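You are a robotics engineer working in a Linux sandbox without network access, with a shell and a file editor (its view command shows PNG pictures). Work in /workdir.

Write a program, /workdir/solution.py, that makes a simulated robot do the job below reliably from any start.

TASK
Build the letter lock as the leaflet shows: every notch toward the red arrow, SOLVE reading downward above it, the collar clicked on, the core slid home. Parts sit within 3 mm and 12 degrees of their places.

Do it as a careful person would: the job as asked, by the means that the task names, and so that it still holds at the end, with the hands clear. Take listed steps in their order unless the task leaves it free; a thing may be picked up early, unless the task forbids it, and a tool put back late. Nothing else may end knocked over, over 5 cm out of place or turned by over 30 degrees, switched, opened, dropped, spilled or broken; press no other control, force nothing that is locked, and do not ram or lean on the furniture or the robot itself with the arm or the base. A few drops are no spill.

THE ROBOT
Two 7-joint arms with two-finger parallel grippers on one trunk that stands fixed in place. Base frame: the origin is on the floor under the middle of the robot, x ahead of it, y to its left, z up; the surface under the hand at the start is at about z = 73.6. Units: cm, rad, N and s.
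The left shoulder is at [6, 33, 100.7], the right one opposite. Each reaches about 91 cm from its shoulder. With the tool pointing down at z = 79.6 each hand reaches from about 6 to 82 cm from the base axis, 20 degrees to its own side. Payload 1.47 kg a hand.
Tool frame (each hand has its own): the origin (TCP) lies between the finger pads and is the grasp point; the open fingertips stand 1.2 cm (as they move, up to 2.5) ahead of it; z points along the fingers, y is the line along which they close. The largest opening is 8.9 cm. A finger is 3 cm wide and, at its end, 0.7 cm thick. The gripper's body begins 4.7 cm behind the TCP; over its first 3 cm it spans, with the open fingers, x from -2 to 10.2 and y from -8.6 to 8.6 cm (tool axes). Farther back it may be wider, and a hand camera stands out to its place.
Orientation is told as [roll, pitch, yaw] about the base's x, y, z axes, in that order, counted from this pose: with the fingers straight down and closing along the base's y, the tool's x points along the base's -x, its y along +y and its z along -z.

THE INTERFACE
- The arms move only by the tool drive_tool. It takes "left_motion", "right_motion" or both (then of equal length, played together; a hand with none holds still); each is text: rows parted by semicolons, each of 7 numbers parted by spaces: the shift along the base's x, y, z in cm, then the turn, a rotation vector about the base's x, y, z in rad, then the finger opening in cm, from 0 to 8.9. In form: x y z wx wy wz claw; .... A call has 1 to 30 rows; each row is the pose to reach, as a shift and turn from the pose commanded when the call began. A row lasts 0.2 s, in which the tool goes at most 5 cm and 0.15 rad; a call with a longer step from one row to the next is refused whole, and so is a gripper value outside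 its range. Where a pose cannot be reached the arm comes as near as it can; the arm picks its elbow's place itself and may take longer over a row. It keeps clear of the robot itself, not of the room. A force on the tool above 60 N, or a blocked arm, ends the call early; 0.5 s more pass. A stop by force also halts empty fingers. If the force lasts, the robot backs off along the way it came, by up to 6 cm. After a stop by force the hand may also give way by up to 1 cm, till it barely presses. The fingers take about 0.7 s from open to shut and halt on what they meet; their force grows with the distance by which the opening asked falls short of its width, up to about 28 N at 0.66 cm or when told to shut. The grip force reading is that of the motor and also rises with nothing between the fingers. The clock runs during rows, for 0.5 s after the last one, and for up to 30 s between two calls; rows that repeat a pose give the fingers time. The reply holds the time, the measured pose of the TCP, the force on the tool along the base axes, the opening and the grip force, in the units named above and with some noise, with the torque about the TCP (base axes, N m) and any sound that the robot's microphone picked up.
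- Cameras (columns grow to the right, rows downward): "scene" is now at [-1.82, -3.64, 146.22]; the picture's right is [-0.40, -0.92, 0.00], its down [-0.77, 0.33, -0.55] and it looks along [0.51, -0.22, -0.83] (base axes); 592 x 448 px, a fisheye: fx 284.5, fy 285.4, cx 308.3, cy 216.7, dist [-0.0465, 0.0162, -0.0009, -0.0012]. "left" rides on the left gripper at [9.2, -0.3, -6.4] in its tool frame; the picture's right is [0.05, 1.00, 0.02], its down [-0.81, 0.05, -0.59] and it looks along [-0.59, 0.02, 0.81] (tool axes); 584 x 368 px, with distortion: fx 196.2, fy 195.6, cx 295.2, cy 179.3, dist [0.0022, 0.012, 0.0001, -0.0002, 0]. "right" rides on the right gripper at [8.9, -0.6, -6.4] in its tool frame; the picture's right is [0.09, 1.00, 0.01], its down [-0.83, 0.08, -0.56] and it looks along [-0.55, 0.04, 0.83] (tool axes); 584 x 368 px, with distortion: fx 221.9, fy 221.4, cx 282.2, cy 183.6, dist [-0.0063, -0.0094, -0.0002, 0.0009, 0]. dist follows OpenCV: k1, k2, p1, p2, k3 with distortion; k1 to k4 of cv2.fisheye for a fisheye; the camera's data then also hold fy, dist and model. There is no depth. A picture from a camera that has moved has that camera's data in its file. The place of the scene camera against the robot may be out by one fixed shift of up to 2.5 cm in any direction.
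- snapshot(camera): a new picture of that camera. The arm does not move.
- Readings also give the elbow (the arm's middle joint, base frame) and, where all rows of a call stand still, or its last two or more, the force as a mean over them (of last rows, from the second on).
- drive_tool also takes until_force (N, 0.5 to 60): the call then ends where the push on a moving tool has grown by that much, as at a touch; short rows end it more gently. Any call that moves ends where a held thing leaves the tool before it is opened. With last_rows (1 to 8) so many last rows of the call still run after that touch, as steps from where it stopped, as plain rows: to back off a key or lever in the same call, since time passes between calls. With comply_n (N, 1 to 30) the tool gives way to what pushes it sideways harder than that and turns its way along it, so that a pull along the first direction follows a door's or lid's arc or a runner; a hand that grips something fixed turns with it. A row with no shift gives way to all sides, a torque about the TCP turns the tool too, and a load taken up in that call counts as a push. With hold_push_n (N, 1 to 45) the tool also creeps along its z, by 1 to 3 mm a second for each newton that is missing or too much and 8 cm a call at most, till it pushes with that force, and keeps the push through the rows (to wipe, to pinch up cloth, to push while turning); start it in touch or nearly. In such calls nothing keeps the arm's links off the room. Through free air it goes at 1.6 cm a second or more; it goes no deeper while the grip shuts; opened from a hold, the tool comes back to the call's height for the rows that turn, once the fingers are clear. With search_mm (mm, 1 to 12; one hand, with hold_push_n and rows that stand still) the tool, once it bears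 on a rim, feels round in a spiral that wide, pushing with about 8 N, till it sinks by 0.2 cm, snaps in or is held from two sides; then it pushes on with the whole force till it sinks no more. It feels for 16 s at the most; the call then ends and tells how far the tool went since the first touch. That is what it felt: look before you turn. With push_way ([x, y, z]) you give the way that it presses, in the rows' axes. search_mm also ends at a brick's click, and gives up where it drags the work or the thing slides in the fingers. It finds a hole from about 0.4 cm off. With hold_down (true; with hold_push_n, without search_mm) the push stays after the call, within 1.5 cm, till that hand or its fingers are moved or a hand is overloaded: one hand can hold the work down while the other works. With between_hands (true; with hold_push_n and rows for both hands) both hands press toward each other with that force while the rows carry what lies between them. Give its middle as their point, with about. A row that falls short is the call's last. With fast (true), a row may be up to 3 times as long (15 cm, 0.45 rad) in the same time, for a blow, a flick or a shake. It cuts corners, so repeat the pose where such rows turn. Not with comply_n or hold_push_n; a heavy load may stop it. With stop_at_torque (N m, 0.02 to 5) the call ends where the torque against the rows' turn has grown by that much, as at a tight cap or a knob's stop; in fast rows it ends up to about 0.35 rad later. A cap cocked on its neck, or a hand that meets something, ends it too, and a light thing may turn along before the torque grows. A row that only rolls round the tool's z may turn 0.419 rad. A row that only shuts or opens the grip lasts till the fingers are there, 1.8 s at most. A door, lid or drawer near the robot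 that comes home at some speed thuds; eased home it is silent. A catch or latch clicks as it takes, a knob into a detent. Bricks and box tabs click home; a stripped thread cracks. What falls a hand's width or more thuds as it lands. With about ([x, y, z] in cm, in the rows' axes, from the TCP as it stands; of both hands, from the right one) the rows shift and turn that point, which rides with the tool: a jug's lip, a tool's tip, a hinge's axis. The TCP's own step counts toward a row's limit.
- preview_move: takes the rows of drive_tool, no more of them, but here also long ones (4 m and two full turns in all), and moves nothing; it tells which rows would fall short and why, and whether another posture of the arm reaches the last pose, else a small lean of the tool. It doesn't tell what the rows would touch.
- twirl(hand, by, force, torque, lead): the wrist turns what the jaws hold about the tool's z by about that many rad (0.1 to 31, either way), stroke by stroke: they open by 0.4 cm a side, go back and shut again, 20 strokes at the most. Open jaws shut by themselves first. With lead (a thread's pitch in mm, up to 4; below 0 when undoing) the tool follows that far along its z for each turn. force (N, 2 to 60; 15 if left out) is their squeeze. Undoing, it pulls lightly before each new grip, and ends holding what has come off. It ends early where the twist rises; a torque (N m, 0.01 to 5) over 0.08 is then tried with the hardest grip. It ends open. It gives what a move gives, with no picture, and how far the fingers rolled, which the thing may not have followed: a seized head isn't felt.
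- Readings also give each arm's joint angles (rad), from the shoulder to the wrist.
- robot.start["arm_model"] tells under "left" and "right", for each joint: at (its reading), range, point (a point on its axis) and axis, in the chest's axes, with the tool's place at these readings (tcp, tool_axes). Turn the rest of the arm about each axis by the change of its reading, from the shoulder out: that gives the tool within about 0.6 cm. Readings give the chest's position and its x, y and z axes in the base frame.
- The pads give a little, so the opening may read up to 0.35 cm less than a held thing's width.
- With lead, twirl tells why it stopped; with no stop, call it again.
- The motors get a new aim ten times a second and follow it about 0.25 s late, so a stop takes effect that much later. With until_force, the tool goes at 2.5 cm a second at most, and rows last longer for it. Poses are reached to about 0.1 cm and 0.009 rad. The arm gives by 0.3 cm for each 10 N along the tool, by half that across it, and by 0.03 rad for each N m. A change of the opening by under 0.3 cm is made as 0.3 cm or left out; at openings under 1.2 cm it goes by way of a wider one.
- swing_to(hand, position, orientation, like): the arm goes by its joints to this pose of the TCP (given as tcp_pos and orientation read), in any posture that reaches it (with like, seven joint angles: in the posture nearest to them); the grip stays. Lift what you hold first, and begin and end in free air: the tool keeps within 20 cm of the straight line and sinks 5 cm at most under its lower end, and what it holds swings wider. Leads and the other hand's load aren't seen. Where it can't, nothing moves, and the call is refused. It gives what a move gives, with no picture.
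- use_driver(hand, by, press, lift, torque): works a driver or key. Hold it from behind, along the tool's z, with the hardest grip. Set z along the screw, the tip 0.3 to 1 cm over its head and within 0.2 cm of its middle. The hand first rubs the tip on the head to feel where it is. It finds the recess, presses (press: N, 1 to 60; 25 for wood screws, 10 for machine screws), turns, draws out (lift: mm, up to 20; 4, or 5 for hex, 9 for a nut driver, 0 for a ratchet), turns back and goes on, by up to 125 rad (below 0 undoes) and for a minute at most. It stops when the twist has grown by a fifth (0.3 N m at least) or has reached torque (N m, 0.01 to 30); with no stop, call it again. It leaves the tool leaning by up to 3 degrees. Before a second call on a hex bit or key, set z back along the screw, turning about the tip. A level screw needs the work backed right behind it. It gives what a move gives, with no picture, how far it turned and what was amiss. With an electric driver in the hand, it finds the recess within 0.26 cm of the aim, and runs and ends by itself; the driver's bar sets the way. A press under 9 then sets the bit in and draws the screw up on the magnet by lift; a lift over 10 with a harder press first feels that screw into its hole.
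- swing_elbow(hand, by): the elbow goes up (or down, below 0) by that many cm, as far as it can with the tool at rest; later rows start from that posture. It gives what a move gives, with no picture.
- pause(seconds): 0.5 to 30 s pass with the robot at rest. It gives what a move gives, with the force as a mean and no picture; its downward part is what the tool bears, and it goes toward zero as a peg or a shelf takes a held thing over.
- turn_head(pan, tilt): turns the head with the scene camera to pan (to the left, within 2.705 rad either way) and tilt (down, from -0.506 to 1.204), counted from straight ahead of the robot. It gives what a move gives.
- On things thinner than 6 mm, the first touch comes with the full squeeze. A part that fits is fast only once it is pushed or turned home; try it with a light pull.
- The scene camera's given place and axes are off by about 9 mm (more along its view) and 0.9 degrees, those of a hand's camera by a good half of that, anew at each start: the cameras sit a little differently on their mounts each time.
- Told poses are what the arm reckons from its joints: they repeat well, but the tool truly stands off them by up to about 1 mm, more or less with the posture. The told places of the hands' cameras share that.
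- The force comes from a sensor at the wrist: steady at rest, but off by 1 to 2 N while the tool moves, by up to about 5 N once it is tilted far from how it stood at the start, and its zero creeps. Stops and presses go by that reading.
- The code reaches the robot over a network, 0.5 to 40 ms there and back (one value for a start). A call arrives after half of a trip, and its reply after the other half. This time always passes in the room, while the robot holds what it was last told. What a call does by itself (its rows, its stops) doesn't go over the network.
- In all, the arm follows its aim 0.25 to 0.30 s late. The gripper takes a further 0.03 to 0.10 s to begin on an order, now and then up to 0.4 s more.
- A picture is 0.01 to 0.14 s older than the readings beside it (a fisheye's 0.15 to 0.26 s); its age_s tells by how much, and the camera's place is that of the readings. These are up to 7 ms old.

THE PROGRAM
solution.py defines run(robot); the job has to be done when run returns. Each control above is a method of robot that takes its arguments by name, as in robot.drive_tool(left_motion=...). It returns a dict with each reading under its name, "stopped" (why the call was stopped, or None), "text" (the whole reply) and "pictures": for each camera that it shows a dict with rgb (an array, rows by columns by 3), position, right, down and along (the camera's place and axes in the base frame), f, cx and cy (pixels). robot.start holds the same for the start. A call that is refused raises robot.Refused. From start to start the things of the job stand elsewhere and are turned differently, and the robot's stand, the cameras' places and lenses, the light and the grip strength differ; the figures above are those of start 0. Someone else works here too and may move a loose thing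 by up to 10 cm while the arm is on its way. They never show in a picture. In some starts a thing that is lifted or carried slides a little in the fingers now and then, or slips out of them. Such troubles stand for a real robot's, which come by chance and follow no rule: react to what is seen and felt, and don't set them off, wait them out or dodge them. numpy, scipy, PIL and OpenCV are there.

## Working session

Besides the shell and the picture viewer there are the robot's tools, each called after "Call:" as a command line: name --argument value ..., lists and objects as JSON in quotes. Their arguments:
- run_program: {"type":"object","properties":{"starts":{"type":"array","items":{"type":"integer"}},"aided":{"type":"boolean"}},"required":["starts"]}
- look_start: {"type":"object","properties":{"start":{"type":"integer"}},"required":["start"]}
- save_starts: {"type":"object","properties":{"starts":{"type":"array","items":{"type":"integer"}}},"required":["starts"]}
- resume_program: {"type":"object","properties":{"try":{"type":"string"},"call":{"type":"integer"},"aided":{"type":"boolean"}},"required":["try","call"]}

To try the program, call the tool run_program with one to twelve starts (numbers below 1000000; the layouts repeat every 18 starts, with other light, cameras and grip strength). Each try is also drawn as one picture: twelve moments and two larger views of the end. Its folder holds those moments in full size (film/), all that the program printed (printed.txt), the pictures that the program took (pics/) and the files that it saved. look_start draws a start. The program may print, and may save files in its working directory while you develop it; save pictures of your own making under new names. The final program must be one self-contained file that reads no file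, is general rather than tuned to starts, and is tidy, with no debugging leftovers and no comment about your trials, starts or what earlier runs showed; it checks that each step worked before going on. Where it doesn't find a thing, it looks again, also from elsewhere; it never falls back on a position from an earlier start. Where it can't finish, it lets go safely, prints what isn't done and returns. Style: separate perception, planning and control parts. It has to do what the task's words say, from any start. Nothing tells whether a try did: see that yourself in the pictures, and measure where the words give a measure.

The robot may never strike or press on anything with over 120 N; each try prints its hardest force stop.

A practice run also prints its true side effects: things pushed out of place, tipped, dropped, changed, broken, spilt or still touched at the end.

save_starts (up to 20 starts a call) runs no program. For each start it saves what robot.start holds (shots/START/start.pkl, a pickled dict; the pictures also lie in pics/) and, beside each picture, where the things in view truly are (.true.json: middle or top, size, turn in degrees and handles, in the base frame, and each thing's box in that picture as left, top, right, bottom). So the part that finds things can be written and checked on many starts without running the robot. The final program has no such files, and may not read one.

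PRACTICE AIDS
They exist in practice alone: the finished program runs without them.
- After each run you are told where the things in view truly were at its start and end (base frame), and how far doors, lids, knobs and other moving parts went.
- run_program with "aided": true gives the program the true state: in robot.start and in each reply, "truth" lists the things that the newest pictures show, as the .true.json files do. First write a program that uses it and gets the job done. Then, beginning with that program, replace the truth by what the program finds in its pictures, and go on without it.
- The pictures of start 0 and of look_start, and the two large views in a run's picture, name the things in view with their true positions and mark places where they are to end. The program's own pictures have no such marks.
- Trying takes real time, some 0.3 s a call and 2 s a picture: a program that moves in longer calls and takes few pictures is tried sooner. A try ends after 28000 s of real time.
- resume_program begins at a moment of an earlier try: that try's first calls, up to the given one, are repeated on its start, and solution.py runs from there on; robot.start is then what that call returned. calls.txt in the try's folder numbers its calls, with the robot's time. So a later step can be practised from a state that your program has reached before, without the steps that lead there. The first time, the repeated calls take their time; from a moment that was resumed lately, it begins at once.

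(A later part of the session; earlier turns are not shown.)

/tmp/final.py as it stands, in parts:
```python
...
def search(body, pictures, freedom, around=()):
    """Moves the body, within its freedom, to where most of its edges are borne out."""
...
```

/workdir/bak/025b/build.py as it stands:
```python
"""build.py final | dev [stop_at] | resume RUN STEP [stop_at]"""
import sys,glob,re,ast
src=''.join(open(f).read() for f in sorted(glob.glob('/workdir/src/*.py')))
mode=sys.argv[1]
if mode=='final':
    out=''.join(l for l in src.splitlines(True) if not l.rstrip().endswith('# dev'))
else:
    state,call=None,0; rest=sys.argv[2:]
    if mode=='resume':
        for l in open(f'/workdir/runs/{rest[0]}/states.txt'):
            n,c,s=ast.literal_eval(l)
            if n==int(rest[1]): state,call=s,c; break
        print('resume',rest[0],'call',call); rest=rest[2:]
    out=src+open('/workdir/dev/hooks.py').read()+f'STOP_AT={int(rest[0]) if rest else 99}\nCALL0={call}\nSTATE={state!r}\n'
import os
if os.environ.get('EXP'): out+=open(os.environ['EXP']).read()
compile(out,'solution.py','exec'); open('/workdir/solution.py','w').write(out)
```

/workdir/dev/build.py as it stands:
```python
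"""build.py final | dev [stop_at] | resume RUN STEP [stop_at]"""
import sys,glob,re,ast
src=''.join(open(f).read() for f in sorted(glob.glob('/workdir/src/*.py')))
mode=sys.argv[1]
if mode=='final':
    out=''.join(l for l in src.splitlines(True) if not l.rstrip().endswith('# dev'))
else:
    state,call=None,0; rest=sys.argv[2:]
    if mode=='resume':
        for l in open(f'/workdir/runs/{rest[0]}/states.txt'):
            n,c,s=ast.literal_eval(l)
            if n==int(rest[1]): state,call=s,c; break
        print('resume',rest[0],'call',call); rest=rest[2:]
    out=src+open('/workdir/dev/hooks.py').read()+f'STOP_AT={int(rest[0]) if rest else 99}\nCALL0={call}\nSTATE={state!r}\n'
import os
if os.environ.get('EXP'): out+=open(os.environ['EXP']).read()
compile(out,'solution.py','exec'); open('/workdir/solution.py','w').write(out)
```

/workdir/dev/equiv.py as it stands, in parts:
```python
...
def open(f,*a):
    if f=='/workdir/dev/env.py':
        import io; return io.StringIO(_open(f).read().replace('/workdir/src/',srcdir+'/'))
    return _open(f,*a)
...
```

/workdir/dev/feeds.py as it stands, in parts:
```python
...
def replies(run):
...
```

Call:
resume_program --try "034_start310" --call 549 --aided true

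```text
start 310: the program ran to its end; ended at 980 s after 55 calls; force stops 0; side effects: none; picture: runs/037_start310/film.png
truly, at the start (base frame, cm): lock stand middle [31.7, -2.0, 82.3], turned 15.0 degrees; spacer ring middle [54.6, 13.0, 75.7], turned 125.0 degrees; brass tumbler middle [32.5, 24.3, 75.9], turned 114.0 degrees; letter ring middle [44.6, -15.2, 75.9], turned 58.0 degrees; spacer ring middle [40.6, 25.4, 75.7], turned 34.0 degrees; brass tumbler middle [33.3, 39.1, 75.5], turned 79.0 degrees; letter ring middle [30.6, -28.4, 75.9], turned -49.0 degrees; spacer ring middle [43.0, 31.6, 75.7], turned 83.0 degrees; brass tumbler middle [57.2, 22.0, 75.9], turned -16.0 degrees; letter ring middle [56.0, -20.8, 75.9], turned 137.0 degrees; spacer ring middle [46.6, 0.5, 75.7], turned -164.0 degrees; brass tumbler middle [53.4, 31.8, 75.9], turned 123.0 degrees; letter ring middle [50.4, -29.1, 75.9], turned -106.0 degrees; spacer ring middle [28.4, -39.7, 75.7], turned -179.0 degrees; brass tumbler middle [42.9, 39.9, 74.6], turned 168.0 degrees; letter ring middle [42.4, -40.1, 75.9], turned 75.0 degrees
truly, at the end (base frame, cm): lock stand middle [31.8, -2.0, 82.3], turned 15.0 degrees; letter ring middle [44.6, -15.2, 75.9], turned 58.0 degrees; spacer ring middle [31.8, -2.0, 80.9], turned 16.0 degrees; letter ring middle [31.8, -2.1, 81.8], turned 74.0 degrees; spacer ring middle [31.8, -1.9, 79.0], turned 18.0 degrees; letter ring middle [31.8, -1.9, 85.6], turned -166.0 degrees; spacer ring middle [31.8, -2.0, 84.7], turned 15.0 degrees; letter ring middle [31.9, -1.9, 83.7], turned -105.0 degrees; spacer ring middle [31.8, -2.0, 86.6], turned 15.0 degrees; brass tumbler middle [42.9, 39.9, 74.6], turned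 168.0 degrees; letter ring middle [31.7, -2.0, 79.9], turned -46.0 degrees; toothed core middle [60.1, 0.1, 81.6], turned 78.0 degrees; lock collar middle [60.5, 29.0, 75.9], turned -161.0 degrees
[(array([ 31. , -41.5, 106. ]), array([ 1.2, -0. ,  0. ]), False), (array([ 58.7,  -8.1, 112.3]), array([ 3.14, -0.11, -0.35]), True), (array([43.1, 39.3, 99.1]), array([-1.27, -0.75,  0.  ]), True), (array([43.1, 39.3, 81.4]), array([-1.27, -0.75,  0.  ]), False)]
[43.13 39.25 81.45] [ 0.927  1.216  0.143  0.801  0.67   0.756 -1.339]
[(array([43.1, 39.3, 99. ]), array([-1.27, -0.75,  0.  ]), False), (array([ 59.4,  -9. , 112. ]), array([-3.14, -0.13, -0.34]), True), (array([ 31. , -42.9, 106. ]), array([ 1.2, -0. ,  0. ]), True), (array([ 31. , -42.9, 106. ]), array([ 1.2, -0. ,  0. ]), False)]
[ 31.07 -42.92 106.01] [-0.386 -0.724  0.007  2.388  0.005  1.478  1.559]
```

```bash
cd /workdir && grep -c -E "REFUSED" runs/037_start310/log.txt; grep -c leant runs/037_start310/replies.txt; python3 dev/build.py final && cp solution.py /tmp/final.py && python3 dev/lint.py; awk 'length>100' solution.py | wc -l; grep -n -i -E "# dev|open\(|truth|note\(|pickle|start [0-9]|trial|debug" solution.py; diff bak/028/solution.py solution.py; mkdir -p bak/029 && cp -r src solution.py bak/029/ && md5sum solution.py
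```

```text
0
0
unused def run
UNDEFINED self top
0
1612a1613,1623
>     def swings(self, arm, exits, entries):
>         """Ways from an exit to an entry: in one swing, by the resting place, or in two halves."""
>         pairs = [(exits[i], entries[j])
>                  for i, j in sorted(np.ndindex(len(exits), len(entries)), key=sum)]
>         yield from pairs
>         for first, last in pairs:
>             yield first, rest_leg(arm, self.bench.board), last
>         for first, last in pairs:
>             halfway = (first[1] + last[1]) / 2
>             yield first, (arm.chain.forward(halfway)[0], halfway), last
> 
1614c1625,1628
<         """Legs to the goal, each a pose with the posture to swing to, or None to go straight."""
---
>         """Legs to the goal, each a pose with the posture to swing to, or None to go straight.
> 
>         A hand that is hemmed in may leave through the room that the obstacles have to spare.
>         """
1619,1620c1633,1634
<         for spare in (1.0, 0.0):
<             exits = [(gate, self.straight(arm, arm.aim, arm.joints, gate, spare))
---
>         for leaving, spare in ((1.0, 1.0), (0.0, 0.0), (-0.3, 0.0), (-1.0, 0.0)):
>             exits = [(gate, self.straight(arm, arm.aim, arm.joints, gate, leaving))
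1626,1628c1640
<             for between, (i, j) in product(([], [rest_leg(arm, self.bench.board)]),
<                                            sorted(np.ndindex(len(exits), len(entries)), key=sum)):
<                 legs = [exits[i], *between, entries[j]]
---
>             for legs in self.swings(arm, exits, entries):
1631c1643
<                     return [(exits[i][0], None), *legs[1:], (goal, None)]
---
>                     return [(legs[0][0], None), *legs[1:], (goal, None)]
1908a1921
>             self.planner.tried.append(pick)
1914d1926
<                 self.planner.tried.append(pick)
1920a1933
>             self.planner.tried.pop()
1923d1935
<         self.planner.tried.append(pick)
141eb6fbc879245d52b0aef12dfa9f73  solution.py
```

Call:
run_program --starts '[312,313,314,315,316,317]'

```text
start 312: the program ran to its end; ended at 946 s after 606 calls; force stops 0; side effects: none; picture: runs/038_start312/film.png
truly, at the start (base frame, cm): lock stand middle [40.4, 5.1, 83.5], turned 72.0 degrees; spacer ring middle [28.4, 34.4, 76.7], turned -73.0 degrees; brass tumbler middle [58.4, 29.3, 76.9], turned 27.0 degrees; letter ring middle [34.5, -23.0, 76.9], turned -128.0 degrees; spacer ring middle [51.9, 23.7, 76.7], turned 160.0 degrees; brass tumbler middle [28.5, 25.3, 76.9], turned 146.0 degrees; letter ring middle [49.6, -18.3, 76.9], turned -132.0 degrees; spacer ring middle [55.7, 37.6, 76.7], turned -72.0 degrees; brass tumbler middle [42.1, 52.1, 76.5], turned -117.0 degrees; letter ring middle [44.5, -7.3, 76.9], turned -169.0 degrees; spacer ring middle [30.4, 47.1, 76.7], turned -2.0 degrees; brass tumbler middle [47.4, 39.8, 76.9], turned 58.0 degrees; letter ring middle [60.8, -17.9, 76.9], turned -4.0 degrees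; spacer ring middle [57.4, 13.9, 76.7], turned -120.0 degrees; brass tumbler middle [56.6, 45.4, 76.9], turned 6.0 degrees; letter ring middle [60.7, -5.1, 76.9], turned 176.0 degrees
truly, at the end (base frame, cm): lock stand middle [40.4, 5.1, 83.5], turned 72.0 degrees; spacer ring middle [40.4, 5.0, 87.8], turned 72.0 degrees; letter ring middle [40.5, 5.0, 81.0], turned 11.0 degrees; spacer ring middle [40.4, 5.0, 80.0], turned 71.0 degrees; letter ring middle [40.5, 5.1, 82.9], turned 131.0 degrees; spacer ring middle [40.4, 5.1, 82.0], turned 72.0 degrees; letter ring middle [40.5, 5.1, 84.9], turned -49.0 degrees; spacer ring middle [40.5, 5.0, 85.9], turned 72.0 degrees; letter ring middle [40.5, 5.0, 86.8], turned -108.0 degrees; spacer ring middle [40.5, 5.1, 83.9], turned 71.0 degrees; letter ring middle [40.5, 5.0, 88.8], turned -168.0 degrees; toothed core middle [40.6, 5.1, 86.1], turned 71.0 degrees; lock collar middle [40.4, 5.1, 90.1], turned 71.0 degrees; orange t-shirt middle [61.0, 64.8, 79.9], its own corners (two of the hem, then the upper outer ends) [[55.2, 61.9, 75.5], [60.4, 66.0, 75.5], [71.1, 64.7, 75.5], [63.3, 60.4, 75.4]], the middle of its top edge [64.2, 63.9, 81.3], 15% lying open
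ring V: the letter ring is no longer where it was
The lock is built.

start 313: the program ran to its end; ended at 918 s after 609 calls; force stops 0; side effects: none; picture: runs/038_start313/film.png
truly, at the start (base frame, cm): lock stand middle [55.9, -16.3, 82.8], turned -2.0 degrees; spacer ring middle [36.9, -7.6, 76.3], turned -98.0 degrees; brass tumbler middle [39.9, 8.3, 76.5], turned -33.0 degrees; letter ring middle [70.3, -39.9, 76.4], turned 98.0 degrees; spacer ring middle [42.1, -22.4, 76.3], turned -105.0 degrees; brass tumbler middle [34.3, 1.0, 76.5], turned 24.0 degrees; letter ring middle [51.4, -48.5, 76.4], turned 2.0 degrees; spacer ring middle [62.2, -51.1, 76.3], turned -97.0 degrees; brass tumbler middle [39.6, 20.2, 76.5], turned 172.0 degrees; letter ring middle [56.1, -31.9, 76.4], turned -93.0 degrees; spacer ring middle [68.8, -16.8, 76.3], turned -65.0 degrees; brass tumbler middle [62.0, 4.1, 76.5], turned 5.0 degrees; letter ring middle [58.4, -39.1, 76.4], turned 119.0 degrees; spacer ring middle [62.9, 21.6, 75.8], turned 94.0 degrees; brass tumbler middle [54.3, 12.2, 76.5], turned -150.0 degrees; letter ring middle [66.2, -29.1, 76.4], turned -110.0 degrees
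truly, at the end (base frame, cm): lock stand middle [55.9, -16.3, 82.8], turned -2.0 degrees; spacer ring middle [56.0, -16.3, 81.3], turned -2.0 degrees; letter ring middle [56.0, -16.3, 87.8], turned 119.0 degrees; letter ring middle [55.9, -16.3, 80.4], turned -61.0 degrees; spacer ring middle [56.0, -16.2, 83.2], turned -2.0 degrees; letter ring middle [56.0, -16.2, 86.0], turned 179.0 degrees; spacer ring middle [56.0, -16.2, 85.0], turned -2.0 degrees; letter ring middle [56.0, -16.3, 82.2], turned 57.0 degrees; spacer ring middle [56.0, -16.3, 86.9], turned -1.0 degrees; brass tumbler middle [56.0, -16.3, 86.0], turned -1.0 degrees; letter ring middle [56.0, -16.2, 84.1], turned -121.0 degrees; toothed core middle [55.9, -16.4, 85.2], turned 0.0 degrees; lock collar middle [55.9, -16.3, 89.1], turned -1.0 degrees; orange t-shirt middle [62.1, 45.7, 79.3], its own corners (two of the hem, then the upper outer ends) [[56.7, 42.3, 75.1], [61.2, 47.0, 75.1], [72.0, 47.0, 75.1], [65.2, 41.6, 75.4]], the middle of its top edge [67.4, 45.0, 79.6], 16% lying open
ring E: the letter ring is not between the fingers
The lock is built.

start 314: the program ran to its end; ended at 995 s after 638 calls; force stops 0; side effects: none; picture: runs/038_start314/film.png
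truly, at the start (base frame, cm): lock stand middle [63.0, -9.5, 81.9], turned 56.0 degrees; spacer ring middle [52.6, 12.9, 75.0], turned -172.0 degrees; brass tumbler middle [72.0, 19.5, 74.9], turned -93.0 degrees; letter ring middle [80.1, -34.5, 75.2], turned -80.0 degrees; spacer ring middle [47.0, 24.9, 75.0], turned 65.0 degrees; brass tumbler middle [39.9, 12.2, 75.2], turned -4.0 degrees; letter ring middle [71.9, -45.7, 75.2], turned -14.0 degrees; spacer ring middle [64.4, 3.8, 75.0], turned 47.0 degrees; brass tumbler middle [73.3, 0.4, 75.2], turned 75.0 degrees; letter ring middle [58.2, -25.9, 75.2], turned 115.0 degrees; spacer ring middle [56.6, 21.9, 75.0], turned -45.0 degrees; brass tumbler middle [55.4, 28.8, 75.2], turned 4.0 degrees; letter ring middle [67.5, -36.1, 75.2], turned -6.0 degrees; spacer ring middle [52.4, -20.0, 75.0], turned -100.0 degrees; brass tumbler middle [41.1, 28.0, 74.7], turned 105.0 degrees; letter ring middle [79.8, -22.4, 75.2], turned -148.0 degrees
truly, at the end (base frame, cm): lock stand middle [63.0, -9.5, 81.9], turned 56.0 degrees; brass tumbler middle [63.0, -9.4, 87.3], turned 55.0 degrees; letter ring middle [63.0, -9.4, 87.3], turned 175.0 degrees; spacer ring middle [63.0, -9.4, 84.3], turned 56.0 degrees; letter ring middle [63.1, -9.5, 83.3], turned -64.0 degrees; spacer ring middle [63.0, -9.5, 82.4], turned 56.0 degrees; letter ring middle [63.1, -9.4, 81.4], turned 116.0 degrees; spacer ring middle [63.0, -9.5, 86.3], turned 56.0 degrees; letter ring middle [63.0, -9.4, 79.4], turned -4.0 degrees; letter ring middle [62.9, -9.4, 85.3], turned -125.0 degrees; toothed core middle [63.0, -9.5, 84.5], turned 56.0 degrees; lock collar middle [63.0, -9.5, 88.6], turned 56.0 degrees
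spacer 1: the spacer is not between the fingers
The lock is built.

start 315: the program ran to its end; ended at 852 s after 572 calls; force stops 0; side effects: none; picture: runs/038_start315/film.png
truly, at the start (base frame, cm): lock stand middle [38.8, -1.3, 83.6], turned 72.0 degrees; spacer ring middle [36.9, 10.1, 76.7], turned -48.0 degrees; brass tumbler middle [35.9, 20.0, 76.9], turned 139.0 degrees; letter ring middle [30.3, -23.3, 76.9], turned -93.0 degrees; spacer ring middle [35.2, -40.3, 76.7], turned 139.0 degrees; brass tumbler middle [57.1, 27.9, 76.9], turned -106.0 degrees; letter ring middle [42.6, -31.7, 76.9], turned 8.0 degrees; spacer ring middle [35.4, 29.3, 76.7], turned -42.0 degrees; brass tumbler middle [50.4, 37.5, 76.9], turned 138.0 degrees; letter ring middle [43.0, -24.7, 76.9], turned 63.0 degrees; spacer ring middle [69.2, 25.4, 76.4], turned -149.0 degrees; brass tumbler middle [62.4, 15.9, 76.9], turned -77.0 degrees; letter ring middle [55.9, -31.4, 76.9], turned -110.0 degrees; spacer ring middle [52.5, 12.7, 76.7], turned -4.0 degrees; brass tumbler middle [54.0, 21.9, 76.9], turned 150.0 degrees; letter ring middle [55.0, -21.9, 76.9], turned -38.0 degrees
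truly, at the end (base frame, cm): lock stand middle [38.8, -1.3, 83.6], turned 72.0 degrees; spacer ring middle [38.8, -1.3, 82.0], turned 72.0 degrees; letter ring middle [38.8, -1.2, 88.9], turned -168.0 degrees; spacer ring middle [38.8, -1.3, 84.0], turned 74.0 degrees; letter ring middle [38.8, -1.2, 81.1], turned 12.0 degrees; spacer ring middle [38.8, -1.3, 86.0], turned 73.0 degrees; letter ring middle [38.9, -1.3, 83.0], turned 132.0 degrees; spacer ring middle [38.8, -1.3, 88.0], turned 72.0 degrees; brass tumbler middle [38.8, -1.3, 88.9], turned 72.0 degrees; letter ring middle [38.9, -1.3, 85.0], turned -48.0 degrees; spacer ring middle [38.8, -1.3, 80.1], turned 72.0 degrees; letter ring middle [38.8, -1.3, 87.0], turned -109.0 degrees; toothed core middle [38.9, -1.4, 86.2], turned 73.0 degrees; lock collar middle [38.8, -1.3, 90.3], turned 72.0 degrees
The lock is built.

start 316: the program ran to its end; ended at 814 s after 545 calls; force stops 0; side effects: none; picture: runs/038_start316/film.png
truly, at the start (base frame, cm): lock stand middle [50.9, 0.6, 82.8], turned -91.0 degrees; spacer ring middle [38.7, -6.9, 76.3], turned 44.0 degrees; brass tumbler middle [39.5, 44.9, 75.2], turned -90.0 degrees; letter ring middle [42.8, -17.3, 76.5], turned 160.0 degrees; spacer ring middle [38.9, 20.8, 76.3], turned 60.0 degrees; brass tumbler middle [41.3, 5.3, 76.5], turned -35.0 degrees; letter ring middle [67.4, -21.9, 76.5], turned 56.0 degrees; spacer ring middle [48.3, 12.4, 76.3], turned 73.0 degrees; brass tumbler middle [57.4, 40.6, 76.5], turned -7.0 degrees; letter ring middle [43.4, -34.4, 76.5], turned 175.0 degrees; spacer ring middle [63.9, 3.6, 76.3], turned 50.0 degrees; brass tumbler middle [65.8, 34.7, 76.5], turned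 -175.0 degrees; letter ring middle [58.7, -31.3, 76.5], turned 179.0 degrees; spacer ring middle [57.5, 30.2, 76.3], turned -23.0 degrees; brass tumbler middle [40.9, 28.7, 76.5], turned 121.0 degrees; letter ring middle [54.7, -15.9, 76.5], turned -104.0 degrees
truly, at the end (base frame, cm): lock stand middle [50.9, 0.6, 82.8], turned -91.0 degrees; spacer ring middle [50.9, 0.6, 83.2], turned -91.0 degrees; letter ring middle [51.0, 0.6, 80.4], turned -151.0 degrees; spacer ring middle [50.8, 0.6, 81.3], turned -91.0 degrees; letter ring middle [50.9, 0.6, 87.8], turned 28.0 degrees; spacer ring middle [50.9, 0.6, 85.0], turned -91.0 degrees; letter ring middle [51.0, 0.6, 82.3], turned -31.0 degrees; spacer ring middle [50.9, 0.6, 86.9], turned -91.0 degrees; letter ring middle [50.9, 0.6, 84.1], turned 149.0 degrees; spacer ring middle [50.9, 0.6, 79.5], turned -92.0 degrees; letter ring middle [50.9, 0.6, 86.0], turned 89.0 degrees; toothed core middle [50.7, 0.6, 85.2], turned -92.0 degrees; lock collar middle [50.9, 0.6, 89.1], turned -92.0 degrees
The lock is built.

start 317: the program ran to its end; ended at 1007 s after 653 calls; force stops 0; side effects: none; picture: runs/038_start317/film.png
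truly, at the start (base frame, cm): lock stand middle [44.5, 7.6, 81.5], turned -86.0 degrees; spacer ring middle [40.7, 31.4, 74.9], turned -38.0 degrees; brass tumbler middle [31.1, 49.2, 73.8], turned 9.0 degrees; letter ring middle [35.5, -13.2, 75.1], turned 161.0 degrees; spacer ring middle [27.4, 29.9, 74.9], turned 8.0 degrees; brass tumbler middle [24.8, 41.3, 75.1], turned 71.0 degrees; letter ring middle [50.0, -15.4, 75.1], turned 165.0 degrees; spacer ring middle [38.9, 24.4, 74.9], turned -83.0 degrees; brass tumbler middle [58.4, 19.4, 75.1], turned 90.0 degrees; letter ring middle [43.8, -30.6, 75.1], turned 61.0 degrees; spacer ring middle [39.8, 39.5, 74.9], turned -143.0 degrees; brass tumbler middle [51.8, 31.4, 75.1], turned 94.0 degrees; letter ring middle [59.6, -17.4, 75.1], turned -59.0 degrees; spacer ring middle [55.0, -25.8, 74.9], turned -110.0 degrees; brass tumbler middle [56.0, 45.1, 74.8], turned -25.0 degrees; letter ring middle [56.2, -6.5, 75.1], turned -62.0 degrees
truly, at the end (base frame, cm): lock stand middle [44.5, 7.6, 81.5], turned -86.0 degrees; spacer ring middle [44.4, 7.6, 78.1], turned -86.0 degrees; letter ring middle [44.5, 7.5, 80.9], turned -27.0 degrees; spacer ring middle [44.5, 7.6, 85.6], turned -86.0 degrees; letter ring middle [44.6, 7.6, 82.8], turned 154.0 degrees; spacer ring middle [44.5, 7.6, 80.0], turned -88.0 degrees; letter ring middle [44.4, 7.6, 79.1], turned -146.0 degrees; spacer ring middle [44.5, 7.6, 81.9], turned -86.0 degrees; letter ring middle [44.5, 7.6, 84.7], turned 94.0 degrees; spacer ring middle [44.5, 7.6, 83.8], turned -86.0 degrees; letter ring middle [44.5, 7.6, 86.6], turned 34.0 degrees; toothed core middle [44.4, 7.6, 84.0], turned -87.0 degrees; lock collar middle [44.5,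 7.6, 87.8], turned -86.0 degrees; orange t-shirt middle [55.1, 65.1, 78.1], its own corners (two of the hem, then the upper outer ends) [[49.8, 61.6, 73.8], [54.3, 66.2, 73.8], [65.1, 66.2, 73.8], [58.0, 60.8, 73.7]], the middle of its top edge [58.4, 64.5, 79.6], 15% lying open; t-shirt box middle [55.8, 65.9, 76.2], turned -169.0 degrees
collar: the collar is not between the fingers
core: the core is not between the fingers
The lock is built.
```

Call:
run_program --starts '[318,319,320,321,322,323]'

```text
start 318: the program ran to its end; ended at 814 s after 547 calls; force stops 0; side effects: none; picture: runs/039_start318/film.png
truly, at the start (base frame, cm): lock stand middle [41.1, -15.2, 81.8], turned -14.0 degrees; spacer ring middle [29.9, -52.4, 74.9], turned 108.0 degrees; brass tumbler middle [40.8, 7.4, 75.1], turned 124.0 degrees; letter ring middle [32.7, -35.8, 75.1], turned 132.0 degrees; spacer ring middle [64.4, -18.2, 74.9], turned 166.0 degrees; brass tumbler middle [42.9, 15.7, 75.1], turned -103.0 degrees; letter ring middle [38.8, -45.2, 75.1], turned 132.0 degrees; spacer ring middle [54.6, 20.7, 74.9], turned 101.0 degrees; brass tumbler middle [44.1, 25.1, 74.7], turned 132.0 degrees; letter ring middle [43.2, -35.8, 75.1], turned 40.0 degrees; spacer ring middle [51.5, -19.8, 74.9], turned 114.0 degrees; brass tumbler middle [52.4, -4.5, 75.1], turned 132.0 degrees; letter ring middle [49.9, -52.4, 75.1], turned -80.0 degrees; spacer ring middle [71.2, 13.2, 74.9], turned -149.0 degrees; brass tumbler middle [65.7, -2.5, 75.1], turned 99.0 degrees; letter ring middle [60.3, -40.7, 75.1], turned -58.0 degrees
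truly, at the end (base frame, cm): lock stand middle [41.1, -15.2, 81.8], turned -14.0 degrees; spacer ring middle [41.1, -15.2, 80.2], turned -14.0 degrees; letter ring middle [41.1, -15.2, 87.1], turned 106.0 degrees; spacer ring middle [41.1, -15.2, 82.2], turned -15.0 degrees; letter ring middle [41.1, -15.3, 79.2], turned -74.0 degrees; spacer ring middle [41.1, -15.2, 84.2], turned -14.0 degrees; letter ring middle [41.1, -15.2, 81.2], turned 46.0 degrees; spacer ring middle [41.1, -15.2, 78.3], turned -13.0 degrees; letter ring middle [41.2, -15.2, 83.2], turned -134.0 degrees; spacer ring middle [41.2, -15.2, 86.1], turned -14.0 degrees; letter ring middle [41.1, -15.3, 85.1], turned 165.0 degrees; toothed core middle [41.0, -15.3, 84.4], turned -13.0 degrees; lock collar middle [41.1, -15.2, 88.4], turned -15.0 degrees
The lock is built.

start 319: the program ran to its end; ended at 1141 s after 725 calls; force stops 0; side effects: none; picture: runs/039_start319/film.png
truly, at the start (base frame, cm): lock stand middle [52.1, 12.5, 83.0], turned -83.0 degrees; spacer ring middle [35.5, 24.1, 76.1], turned -157.0 degrees; brass tumbler middle [52.9, 30.9, 76.3], turned 160.0 degrees; letter ring middle [41.5, -5.3, 76.3], turned 61.0 degrees; spacer ring middle [64.0, 37.5, 76.1], turned 51.0 degrees; brass tumbler middle [40.6, 50.8, 76.3], turned 52.0 degrees; letter ring middle [46.6, -14.9, 76.3], turned 158.0 degrees; spacer ring middle [47.9, 25.4, 76.1], turned -155.0 degrees; brass tumbler middle [51.8, 49.4, 76.3], turned -130.0 degrees; letter ring middle [66.1, -13.8, 76.3], turned 5.0 degrees; spacer ring middle [50.3, -25.3, 76.1], turned 73.0 degrees; brass tumbler middle [52.0, 42.3, 76.3], turned -83.0 degrees; letter ring middle [60.2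, -23.4, 76.3], turned 66.0 degrees; spacer ring middle [63.8, 31.0, 76.1], turned 153.0 degrees; brass tumbler middle [59.7, 47.2, 76.3], turned -114.0 degrees; letter ring middle [63.2, -6.1, 76.3], turned -65.0 degrees
truly, at the end (base frame, cm): lock stand middle [52.1, 12.5, 83.0], turned -83.0 degrees; spacer ring middle [52.1, 12.5, 81.5], turned -81.0 degrees; letter ring middle [52.2, 12.5, 82.4], turned -23.0 degrees; spacer ring middle [52.2, 12.5, 85.4], turned -83.0 degrees; letter ring middle [52.1, 12.4, 80.5], turned -144.0 degrees; spacer ring middle [52.1, 12.4, 79.5], turned -83.0 degrees; letter ring middle [52.1, 12.4, 88.4], turned 37.0 degrees; spacer ring middle [52.1, 12.5, 87.4], turned -84.0 degrees; letter ring middle [52.2, 12.5, 84.4], turned 158.0 degrees; spacer ring middle [52.2, 12.4, 83.4], turned -83.0 degrees; letter ring middle [52.2, 12.5, 86.4], turned 96.0 degrees; toothed core middle [52.0, 12.4, 85.6], turned -87.0 degrees; lock collar middle [52.1, 12.5, 89.7], turned -84.0 degrees
tumbler 1: the tumbler is not between the fingers
tumbler 5: the tumbler is not between the fingers
core: the core is not between the fingers
The lock is built.

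start 320: the program ran to its end; ended at 875 s after 590 calls; force stops 0; side effects: none; picture: runs/039_start320/film.png
truly, at the start (base frame, cm): lock stand middle [43.3, -3.3, 83.5], turned -84.0 degrees; spacer ring middle [56.4, 12.8, 76.6], turned 17.0 degrees; brass tumbler middle [46.4, 26.0, 76.8], turned 80.0 degrees; letter ring middle [37.4, -21.4, 76.8], turned 171.0 degrees; spacer ring middle [32.9, -44.0, 76.6], turned 30.0 degrees; brass tumbler middle [51.7, 22.9, 76.8], turned -5.0 degrees; letter ring middle [37.2, -30.4, 76.8], turned -150.0 degrees; spacer ring middle [43.7, 15.6, 76.6], turned 103.0 degrees; brass tumbler middle [44.9, 7.4, 76.8], turned 163.0 degrees; letter ring middle [53.4, -22.3, 76.8], turned 95.0 degrees; spacer ring middle [66.8, 28.5, 76.6], turned -159.0 degrees; brass tumbler middle [60.6, 36.2, 76.1], turned 65.0 degrees; letter ring middle [62.1, -29.2, 76.8], turned 164.0 degrees; spacer ring middle [76.4, 15.0, 76.4], turned -103.0 degrees; brass tumbler middle [72.9, 8.7, 76.8], turned -60.0 degrees; letter ring middle [50.6, -43.7, 76.8], turned 158.0 degrees
truly, at the end (base frame, cm): lock stand middle [43.3, -3.3, 83.5], turned -84.0 degrees; spacer ring middle [43.3, -3.3, 80.0], turned -84.0 degrees; letter ring middle [43.2, -3.3, 80.9], turned -144.0 degrees; spacer ring middle [43.3, -3.3, 83.9], turned -85.0 degrees; letter ring middle [43.2, -3.3, 82.9], turned -23.0 degrees; spacer ring middle [43.3, -3.3, 81.9], turned -84.0 degrees; letter ring middle [43.4, -3.3, 84.9], turned 155.0 degrees; spacer ring middle [43.3, -3.3, 85.9], turned -85.0 degrees; letter ring middle [43.4, -3.3, 88.8], turned 36.0 degrees; spacer ring middle [43.4, -3.3, 87.8], turned -83.0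 degrees; letter ring middle [43.4, -3.3, 86.8], turned 96.0 degrees; toothed core middle [43.2, -3.4, 86.1], turned -86.0 degrees; lock collar middle [43.3, -3.3, 90.1], turned -84.0 degrees
The lock is built.

start 321: the program ran to its end; ended at 1011 s after 635 calls; force stops 0; side effects: none; picture: runs/039_start321/film.png
truly, at the start (base frame, cm): lock stand middle [45.4, -9.3, 83.0], turned -54.0 degrees; spacer ring middle [60.0, -5.5, 76.4], turned 63.0 degrees; brass tumbler middle [30.8, 10.7, 76.6], turned 17.0 degrees; letter ring middle [45.0, -25.7, 76.6], turned 64.0 degrees; spacer ring middle [36.3, 22.7, 76.4], turned -144.0 degrees; brass tumbler middle [43.9, 16.3, 76.6], turned -29.0 degrees; letter ring middle [49.7, -38.5, 76.6], turned 55.0 degrees; spacer ring middle [67.2, -11.2, 76.4], turned -74.0 degrees; brass tumbler middle [54.6, 15.6, 76.6], turned -93.0 degrees; letter ring middle [69.8, -28.1, 76.6], turned 120.0 degrees; spacer ring middle [64.3, 20.4, 75.1], turned 12.0 degrees; brass tumbler middle [55.6, 26.4, 76.6], turned -13.0 degrees; letter ring middle [64.1, -33.6, 76.6], turned 74.0 degrees; spacer ring middle [49.3, 8.1, 76.4], turned -30.0 degrees; brass tumbler middle [45.4, 26.5, 76.6], turned -163.0 degrees; letter ring middle [62.2, -24.7, 76.6], turned -89.0 degrees
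truly, at the end (base frame, cm): lock stand middle [45.4, -9.3, 83.0], turned -54.0 degrees; spacer ring middle [45.4, -9.3, 83.4], turned -54.0 degrees; letter ring middle [45.4, -9.3, 82.5], turned 6.0 degrees; spacer ring middle [45.3, -9.3, 81.5], turned -52.0 degrees; letter ring middle [45.4, -9.3, 80.6], turned -112.0 degrees; spacer ring middle [45.4, -9.3, 87.2], turned -54.0 degrees; letter ring middle [45.4, -9.3, 88.1], turned 66.0 degrees; spacer ring middle [45.4, -9.3, 85.3], turned -53.0 degrees; letter ring middle [45.4, -9.4, 86.2], turned 125.0 degrees; spacer ring middle [45.4, -9.3, 79.6], turned -54.0 degrees; brass tumbler middle [45.4, -9.3, 88.1], turned -54.0 degrees; letter ring middle [45.3, -9.4, 84.4], turned -173.0 degrees; toothed core middle [45.2, -9.4, 85.5], turned -52.0 degrees; lock collar middle [45.4, -9.3, 89.4], turned -54.0 degrees; orange t-shirt middle [59.4, 48.2, 79.6], its own corners (two of the hem, then the upper outer ends) [[54.2, 44.4, 75.3], [58.6, 49.3, 75.3], [69.4, 49.8, 75.2], [63.4, 43.3, 75.2]], the middle of its top edge [63.2, 47.7, 80.8], 15% lying open; t-shirt box middle [60.1, 49.0, 77.8], turned -166.0 degrees
spacer 1: the spacer is not between the fingers
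The lock is built.

start 322: the program ran to its end; ended at 894 s after 586 calls; force stops 0; side effects: none; picture: runs/039_start322/film.png
truly, at the start (base frame, cm): lock stand middle [42.1, 1.3, 83.3], turned 106.0 degrees; spacer ring middle [31.5, 24.6, 76.3], turned -113.0 degrees; brass tumbler middle [34.7, 38.3, 76.8], turned 155.0 degrees; letter ring middle [51.9, -32.5, 76.8], turned -67.0 degrees; spacer ring middle [28.3, -1.0, 76.3], turned 44.0 degrees; brass tumbler middle [40.2, 16.8, 76.8], turned 174.0 degrees; letter ring middle [39.5, -31.9, 76.8], turned -133.0 degrees; spacer ring middle [29.1, -24.8, 76.6], turned 83.0 degrees; brass tumbler middle [51.9, 19.8, 76.8], turned -24.0 degrees; letter ring middle [38.0, -17.0, 76.8], turned -178.0 degrees; spacer ring middle [70.3, 27.4, 75.3], turned -172.0 degrees; brass tumbler middle [53.8, 0.3, 76.8], turned 178.0 degrees; letter ring middle [32.4, -34.0, 76.8], turned -35.0 degrees; spacer ring middle [40.3, 29.2, 76.6], turned -53.0 degrees; brass tumbler middle [48.2, 45.2, 75.5], turned 171.0 degrees; letter ring middle [54.1, -19.4, 76.8], turned -159.0 degrees
truly, at the end (base frame, cm): lock stand middle [42.1, 1.3, 83.3], turned 106.0 degrees; spacer ring middle [42.1, 1.2, 87.6], turned 108.0 degrees; letter ring middle [42.2, 1.3, 82.8], turned 167.0 degrees; spacer ring middle [42.1, 1.3, 81.8], turned 106.0 degrees; letter ring middle [42.1, 1.4, 84.7], turned -14.0 degrees; spacer ring middle [42.1, 1.2, 85.6], turned 105.0 degrees; letter ring middle [42.1, 1.3, 86.6], turned -75.0 degrees; spacer ring middle [42.1, 1.3, 83.7], turned 106.0 degrees; letter ring middle [42.2, 1.2, 80.8], turned 46.0 degrees; spacer ring middle [42.1, 1.3, 79.9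], turned 107.0 degrees; brass tumbler middle [42.1, 1.3, 88.5], turned 106.0 degrees; letter ring middle [42.2, 1.3, 88.5], turned -135.0 degrees; toothed core middle [42.3, 1.3, 85.8], turned 106.0 degrees; lock collar middle [42.1, 1.3, 89.8], turned 106.0 degrees
The lock is built.

start 323: the program ran to its end; ended at 1078 s after 655 calls; force stops 0; side effects: none; picture: runs/039_start323/film.png
truly, at the start (base frame, cm): lock stand middle [63.5, -5.7, 83.0], turned -83.0 degrees; spacer ring middle [36.1, -9.3, 75.9], turned -94.0 degrees; brass tumbler middle [39.2, 27.4, 76.2], turned -149.0 degrees; letter ring middle [55.3, -22.1, 76.2], turned -152.0 degrees; spacer ring middle [40.4, 0.0, 76.0], turned 155.0 degrees; brass tumbler middle [48.4, 19.6, 76.2], turned 50.0 degrees; letter ring middle [38.1, -40.8, 76.2], turned 70.0 degrees; spacer ring middle [45.7, 8.4, 76.0], turned -91.0 degrees; brass tumbler middle [57.8, 36.0, 76.2], turned 62.0 degrees; letter ring middle [42.4, -30.8, 76.2], turned 79.0 degrees; spacer ring middle [38.0, 19.4, 76.0], turned -92.0 degrees; brass tumbler middle [38.6, 38.9, 75.9], turned -176.0 degrees; letter ring middle [48.6, -39.9, 76.2], turned 118.0 degrees; spacer ring middle [60.9, 11.9, 76.0], turned 38.0 degrees; brass tumbler middle [67.1, 23.6, 76.2], turned -50.0 degrees; letter ring middle [64.9, -28.6, 76.2], turned -55.0 degrees
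truly, at the end (base frame, cm): lock stand middle [63.5, -5.7, 83.0], turned -83.0 degrees; spacer ring middle [63.6, -5.7, 83.4], turned -82.0 degrees; letter ring middle [63.6, -5.7, 86.4], turned 97.0 degrees; letter ring middle [63.6, -5.6, 82.4], turned -23.0 degrees; letter ring middle [63.6, -5.6, 84.4], turned 157.0 degrees; spacer ring middle [63.6, -5.7, 85.4], turned -83.0 degrees; brass tumbler middle [63.6, -5.6, 88.4], turned -84.0 degrees; letter ring middle [63.5, -5.7, 80.4], turned -143.0 degrees; spacer ring middle [63.6, -5.7, 87.4], turned -82.0 degrees; letter ring middle [63.6, -5.7, 88.4], turned 36.0 degrees; toothed core middle [63.5, -5.7, 85.6], turned -83.0 degrees; lock collar middle [63.5, -5.7, 89.8], turned -83.0 degrees
tumbler 1: the tumbler is no longer where it was
spacer 2: the spacer is not between the fingers
The lock is built.
```

```bash
cd /workdir; grep -H "not between" runs/0{15,16,19,24,25,30,31}_*/log.txt | awk -F'[/:]' '{split($2,a,"start"); print a[2]%18, $2, $4}' | sort -n | cut -c1-70; for r in 039_start319; do awk '{c=substr($4,1,2); if(c=="sw")c="W"; else if(c=="dr")c="d"; else if(c=="pa")c="."; else if(c=="sn")c="*"; if($1%10==0)printf("[%d]",$1); printf("%s",c)}' runs/$r/calls.txt | cut -c1-200; done; echo; ls runs | grep -E "^0(15|16|19|24|25|30|31)" | awk -F start '{printf "%d:%s ", $2%18,$2}' | tr ' ' '\n' | sort -n | tr '\n' ' '
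```

```text
0 025_start126 [807] TROUBLE tumbler 2 the tumbler is not between the 
0 030_start126 [400] TROUBLE tumbler 4 the tumbler is not between the 
0 030_start252 [519] TROUBLE collar the collar is not between the fing
1 024_start109 [266] TROUBLE tumbler 3 the tumbler is not between the 
1 024_start109 [406] TROUBLE tumbler 4 the tumbler is not between the 
1 024_start109 [585] TROUBLE ring S the letter ring is not between the
2 025_start128 [216] TROUBLE tumbler 2 the tumbler is not between the 
2 025_start128 [279] TROUBLE tumbler 2 the tumbler is not between the 
2 025_start128 [337] TROUBLE ring V the letter ring is not between the
3 025_start129 [458] TROUBLE tumbler 5 the tumbler is not between the 
4 019_start22 [81] TROUBLE tumbler 1 the tumbler is not between the fi
5 024_start113 [671] TROUBLE collar the collar is not between the fing
5 030_start275 [197] TROUBLE ring V the letter ring is not between the
7 024_start115 [55] TROUBLE spacer 1 the spacer is not between the fin
7 025_start133 [542] TROUBLE collar the collar is not between the fing
8 015_start8 [173] TROUBLE ring E the letter ring is not between the f
8 031_start278 [457] TROUBLE tumbler 5 the tumbler is not between the 
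8 031_start278 [512] TROUBLE tumbler 5 the tumbler is not between the 
12 031_start264 [117] TROUBLE ring E the letter ring is not between th
14 015_start14 [55] TROUBLE spacer 1 the spacer is not between the fin
17 024_start125 [123] TROUBLE ring E the letter ring is not between th
WWWW.*W.*[10]W.*W.*W.*W[20].*W.*W.*W.[30]*W.*W.*W.*[40]W.*W.*W.*d[50]Wd.*dddddd[60]W.*d.*dddd[70].*dd.*ddWd[80].*dddddWW.[90]*W.*W.*W.*[100]W.*W.*W.*W[110].*W.*W.*W.[120]*W.*W.*W.*[130]dWd.*ddddd[140]

0:108 0:126 0:126 0:252 1:1 1:109 1:217 2:128 2:2 2:20 2:254 3:129 3:21 3:3 4:22 5:113 5:275 5:5 6:24 7:115 7:133 8:116 8:278 8:8 9:117 9:207 9:9 10:118 10:136 11:209 11:245 12:120 12:264 13:121 14:122 14:14 14:140 14:212 15:123 15:15 15:249 16:232 17:125 
```

```bash
cd /workdir && python3 dev/build.py dev
```

```text
(no output)
```

Call:
run_program --starts '[319,301]' --aided true

```text
start 319: the program ran to its end; ended at 980 s after 635 calls; force stops 0; side effects: none; picture: runs/040_start319/film.png
truly, at the start (base frame, cm): lock stand middle [52.1, 12.5, 83.0], turned -83.0 degrees; spacer ring middle [35.5, 24.1, 76.1], turned -157.0 degrees; brass tumbler middle [52.9, 30.9, 76.3], turned 160.0 degrees; letter ring middle [41.5, -5.3, 76.3], turned 61.0 degrees; spacer ring middle [64.0, 37.5, 76.1], turned 51.0 degrees; brass tumbler middle [40.6, 50.8, 76.3], turned 52.0 degrees; letter ring middle [46.6, -14.9, 76.3], turned 158.0 degrees; spacer ring middle [47.9, 25.4, 76.1], turned -155.0 degrees; brass tumbler middle [51.8, 49.4, 76.3], turned -130.0 degrees; letter ring middle [66.1, -13.8, 76.3], turned 5.0 degrees; spacer ring middle [50.3, -25.3, 76.1], turned 73.0 degrees; brass tumbler middle [52.0, 42.3, 76.3], turned -83.0 degrees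; letter ring middle [60.2, -23.4, 76.3], turned 66.0 degrees; spacer ring middle [63.8, 31.0, 76.1], turned 153.0 degrees; brass tumbler middle [59.7, 47.2, 76.3], turned -114.0 degrees; letter ring middle [63.2, -6.1, 76.3], turned -65.0 degrees
truly, at the end (base frame, cm): lock stand middle [52.5, 2.8, 83.0], turned -87.0 degrees; spacer ring middle [52.5, 2.8, 81.5], turned -86.0 degrees; letter ring middle [52.6, 2.9, 80.5], turned -148.0 degrees; spacer ring middle [52.6, 2.9, 85.4], turned -87.0 degrees; letter ring middle [52.6, 2.9, 84.4], turned 153.0 degrees; spacer ring middle [52.5, 2.8, 79.5], turned -88.0 degrees; letter ring middle [52.6, 2.9, 86.4], turned 93.0 degrees; spacer ring middle [52.5, 2.9, 87.4], turned -87.0 degrees; letter ring middle [52.5, 2.9, 82.4], turned -26.0 degrees; spacer ring middle [52.5, 2.9, 83.4], turned -88.0 degrees; letter ring middle [52.6, 2.9, 88.4], turned 32.0 degrees; toothed core middle [52.3, 2.8, 85.6], turned -88.0 degrees; lock collar middle [52.5, 2.8, 89.7], turned -88.0 degrees
tumbler 5: the tumbler is not between the fingers
The lock is built.
real time 1383 s, cpu 127 s

start 301: the program ran to its end; ended at 1042 s after 663 calls; force stops 0; side effects: none; picture: runs/040_start301/film.png
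truly, at the start (base frame, cm): lock stand middle [52.1, 12.5, 83.0], turned -83.0 degrees; spacer ring middle [35.5, 24.1, 76.1], turned -157.0 degrees; brass tumbler middle [52.9, 30.9, 76.3], turned 160.0 degrees; letter ring middle [41.5, -5.3, 76.3], turned 61.0 degrees; spacer ring middle [64.0, 37.5, 76.1], turned 51.0 degrees; brass tumbler middle [40.6, 50.8, 76.3], turned 52.0 degrees; letter ring middle [46.6, -14.9, 76.3], turned 158.0 degrees; spacer ring middle [47.9, 25.4, 76.1], turned -155.0 degrees; brass tumbler middle [51.8, 49.4, 76.3], turned -130.0 degrees; letter ring middle [66.1, -13.8, 76.3], turned 5.0 degrees; spacer ring middle [50.3, -25.3, 76.1], turned 73.0 degrees; brass tumbler middle [52.0, 42.3, 76.3], turned -83.0 degrees; letter ring middle [60.2, -23.4, 76.3], turned 66.0 degrees; spacer ring middle [63.8, 31.0, 76.1], turned 153.0 degrees; brass tumbler middle [59.7, 47.2, 76.3], turned -114.0 degrees; letter ring middle [63.2, -6.1, 76.3], turned -65.0 degrees
truly, at the end (base frame, cm): lock stand middle [52.1, 12.5, 83.0], turned -83.0 degrees; spacer ring middle [52.2, 12.5, 81.5], turned -81.0 degrees; letter ring middle [52.2, 12.5, 80.5], turned -143.0 degrees; spacer ring middle [52.2, 12.5, 85.4], turned -84.0 degrees; letter ring middle [52.2, 12.5, 84.4], turned 156.0 degrees; spacer ring middle [52.2, 12.5, 79.5], turned -84.0 degrees; letter ring middle [52.2, 12.5, 88.4], turned 36.0 degrees; spacer ring middle [52.2, 12.5, 87.4], turned -84.0 degrees; letter ring middle [52.2, 12.5, 86.4], turned 95.0 degrees; spacer ring middle [52.2, 12.5, 83.4], turned -86.0 degrees; letter ring middle [52.2, 12.5, 82.4], turned -25.0 degrees; toothed core middle [52.0, 12.4, 85.6], turned -85.0 degrees; lock collar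 middle [52.1, 12.5, 89.7], turned -83.0 degrees
ring L: the letter ring is not between the fingers
The lock is built.
real time 1438 s, cpu 146 s
```

```bash
cd /workdir && n=$(grep "not between" runs/040_start319/log.txt | head -1 | sed 's/\].*//;s/\[//'); grep -B8 -A6 "not between" runs/040_start319/log.txt | cut -c1-170; python3 - <<E
import re
for l in open('runs/040_start319/replies.txt').read().splitlines()[$n-7:$n+1]:
    print(l[:18],*[x.strip() for x in l.split('|') if re.search('left_(tcp|wrist_force|finger|gripper)|stopped|heard',x)])
E
grep -A3 "tumbler 5 " runs/040_start301/log.txt runs/024_start121/log.txt | cut -c1-170
```

```text
[414]   stand [52.486  2.86 ] [-0.013 -0.036] -0.001 0.455
[418]  fed [ 0.069  0.044 -0.002] m 3.218 s 0.000 [0. 0.] 0.000 [ 0.8 -0.4  3.9]
[420]   stand [52.535  2.851] [ 0.049 -0.009] 0.003 0.396
[424]   stand [52.507  2.879] [-0.029  0.028] -0.001 0.443
[424]   placed [ 0.051 -0.089  0.035  0.002 -0.004  0.002] 0.547 0.547 [ 0.051 -0.089  0.035  0.002 -0.004  0.002]
[424] tumbler 5 left tumbler [59.621 47.253 75.75 ] tilt 0.000 grip [ 0.524 -0.   ] 1.300
[431]   seen [-0.036  0.003  0.001  0.    -0.    -0.002] 0.599
[434]   gap 0.054 force [-0.3  0.6 -0.8] grip 27.800
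[437] TROUBLE tumbler 5 the tumbler is not between the fingers
[481]   stand [52.523  2.887] [0.016 0.008] 0.001 0.523
[481]   red [0.318 0.48  0.622 0.892 0.299] False
[481] survey 4 of 4 [52.523  2.887 75.75 ] 0.987
[481] tumbler 5 left tumbler [59.725 47.273 75.742] tilt 0.001 grip [-0.524 -0.   ] 1.300
[486]   seen [-0.018 -0.013  0.013 -0.001 -0.001 -0.007] 0.636
[489]   gap 0.054 force [ 0.2  0.5 -0.6] grip 27.300
[431] snapshot {'c
[432] drive_tool { left_tcp_pos: [59.7, 47.26, 80.43] left_wrist_force: [-0.4, 0.6, -0.1] left_finger_gap: 5.8 left_gripper_force: 0.1
[433] drive_tool { left_tcp_pos: [59.65, 47.27, 78.09] left_wrist_force: [-0.7, 0.6, -0.7] left_finger_gap: 5.8 left_gripper_force: 0.1
[434] drive_tool { left_tcp_pos: [59.65, 47.26, 78.11] left_wrist_force: [-0.3, 0.6, -0.8] left_finger_gap: 4.56 left_gripper_force: 27.8
[435] drive_tool { left_tcp_pos: [59.65, 47.26, 78.11] left_wrist_force: [-0.4, 0.9, -0.6] left_finger_gap: 4.56 left_gripper_force: 28.0
[436] drive_tool { left_tcp_pos: [59.61, 47.23, 80.11] left_wrist_force: [-0.5, 0.6, -1.9] left_finger_gap: 4.56 left_gripper_force: 27.5
[437] drive_tool { left_tcp_pos: [59.64, 47.25, 93.26] left_wrist_force: [-0.2, 0.5, -1.1] left_finger_gap: 3.84 left_gripper_force: 0.1 stopped in row 6 (left hand): the held thing left the tool; the commanded pose is now the measured one
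[438] drive_tool { left_tcp_pos: [59.55, 47.22, 95.78] left_wrist_force: [-0.2, 0.7, -0.9] left_finger_gap: 3.84 left_gripper_force: 0.0
runs/040_start301/log.txt:[534] tumbler 5 left tumbler [59.721 47.318 75.879] tilt 0.001 grip [ 0.524 -0.   ] 1.300
runs/040_start301/log.txt-[541]   seen [-0.016  0.077  0.018  0.    -0.002 -0.008] 0.568
runs/040_start301/log.txt-[544]   gap 0.055 force [-1.6 -1.   3.7] grip 21.800
runs/040_start301/log.txt-[550]   held [ 0.044  0.027  0.005  0.008 -0.02   0.005] 0.481
--
runs/024_start121/log.txt:[437] tumbler 5 left tumbler [59.613 47.292 75.721] tilt 0.000 grip [ 0.524 -0.   ] 1.300
runs/024_start121/log.txt-[444]   seen [-0.017  0.033  0.021  0.    -0.001  0.002] 0.641
runs/024_start121/log.txt-[447]   gap 0.031 force [-0.8 -0.1 -0.9] grip 21.900
runs/024_start121/log.txt-[453]   held [ 0.063 -0.002 -0.016  0.014 -0.028  0.005] 0.539
```

```bash
cd /workdir && python3 dev/build.py final && md5sum solution.py bak/029/solution.py
```

```text
141eb6fbc879245d52b0aef12dfa9f73  solution.py
141eb6fbc879245d52b0aef12dfa9f73  bak/029/solution.py
```

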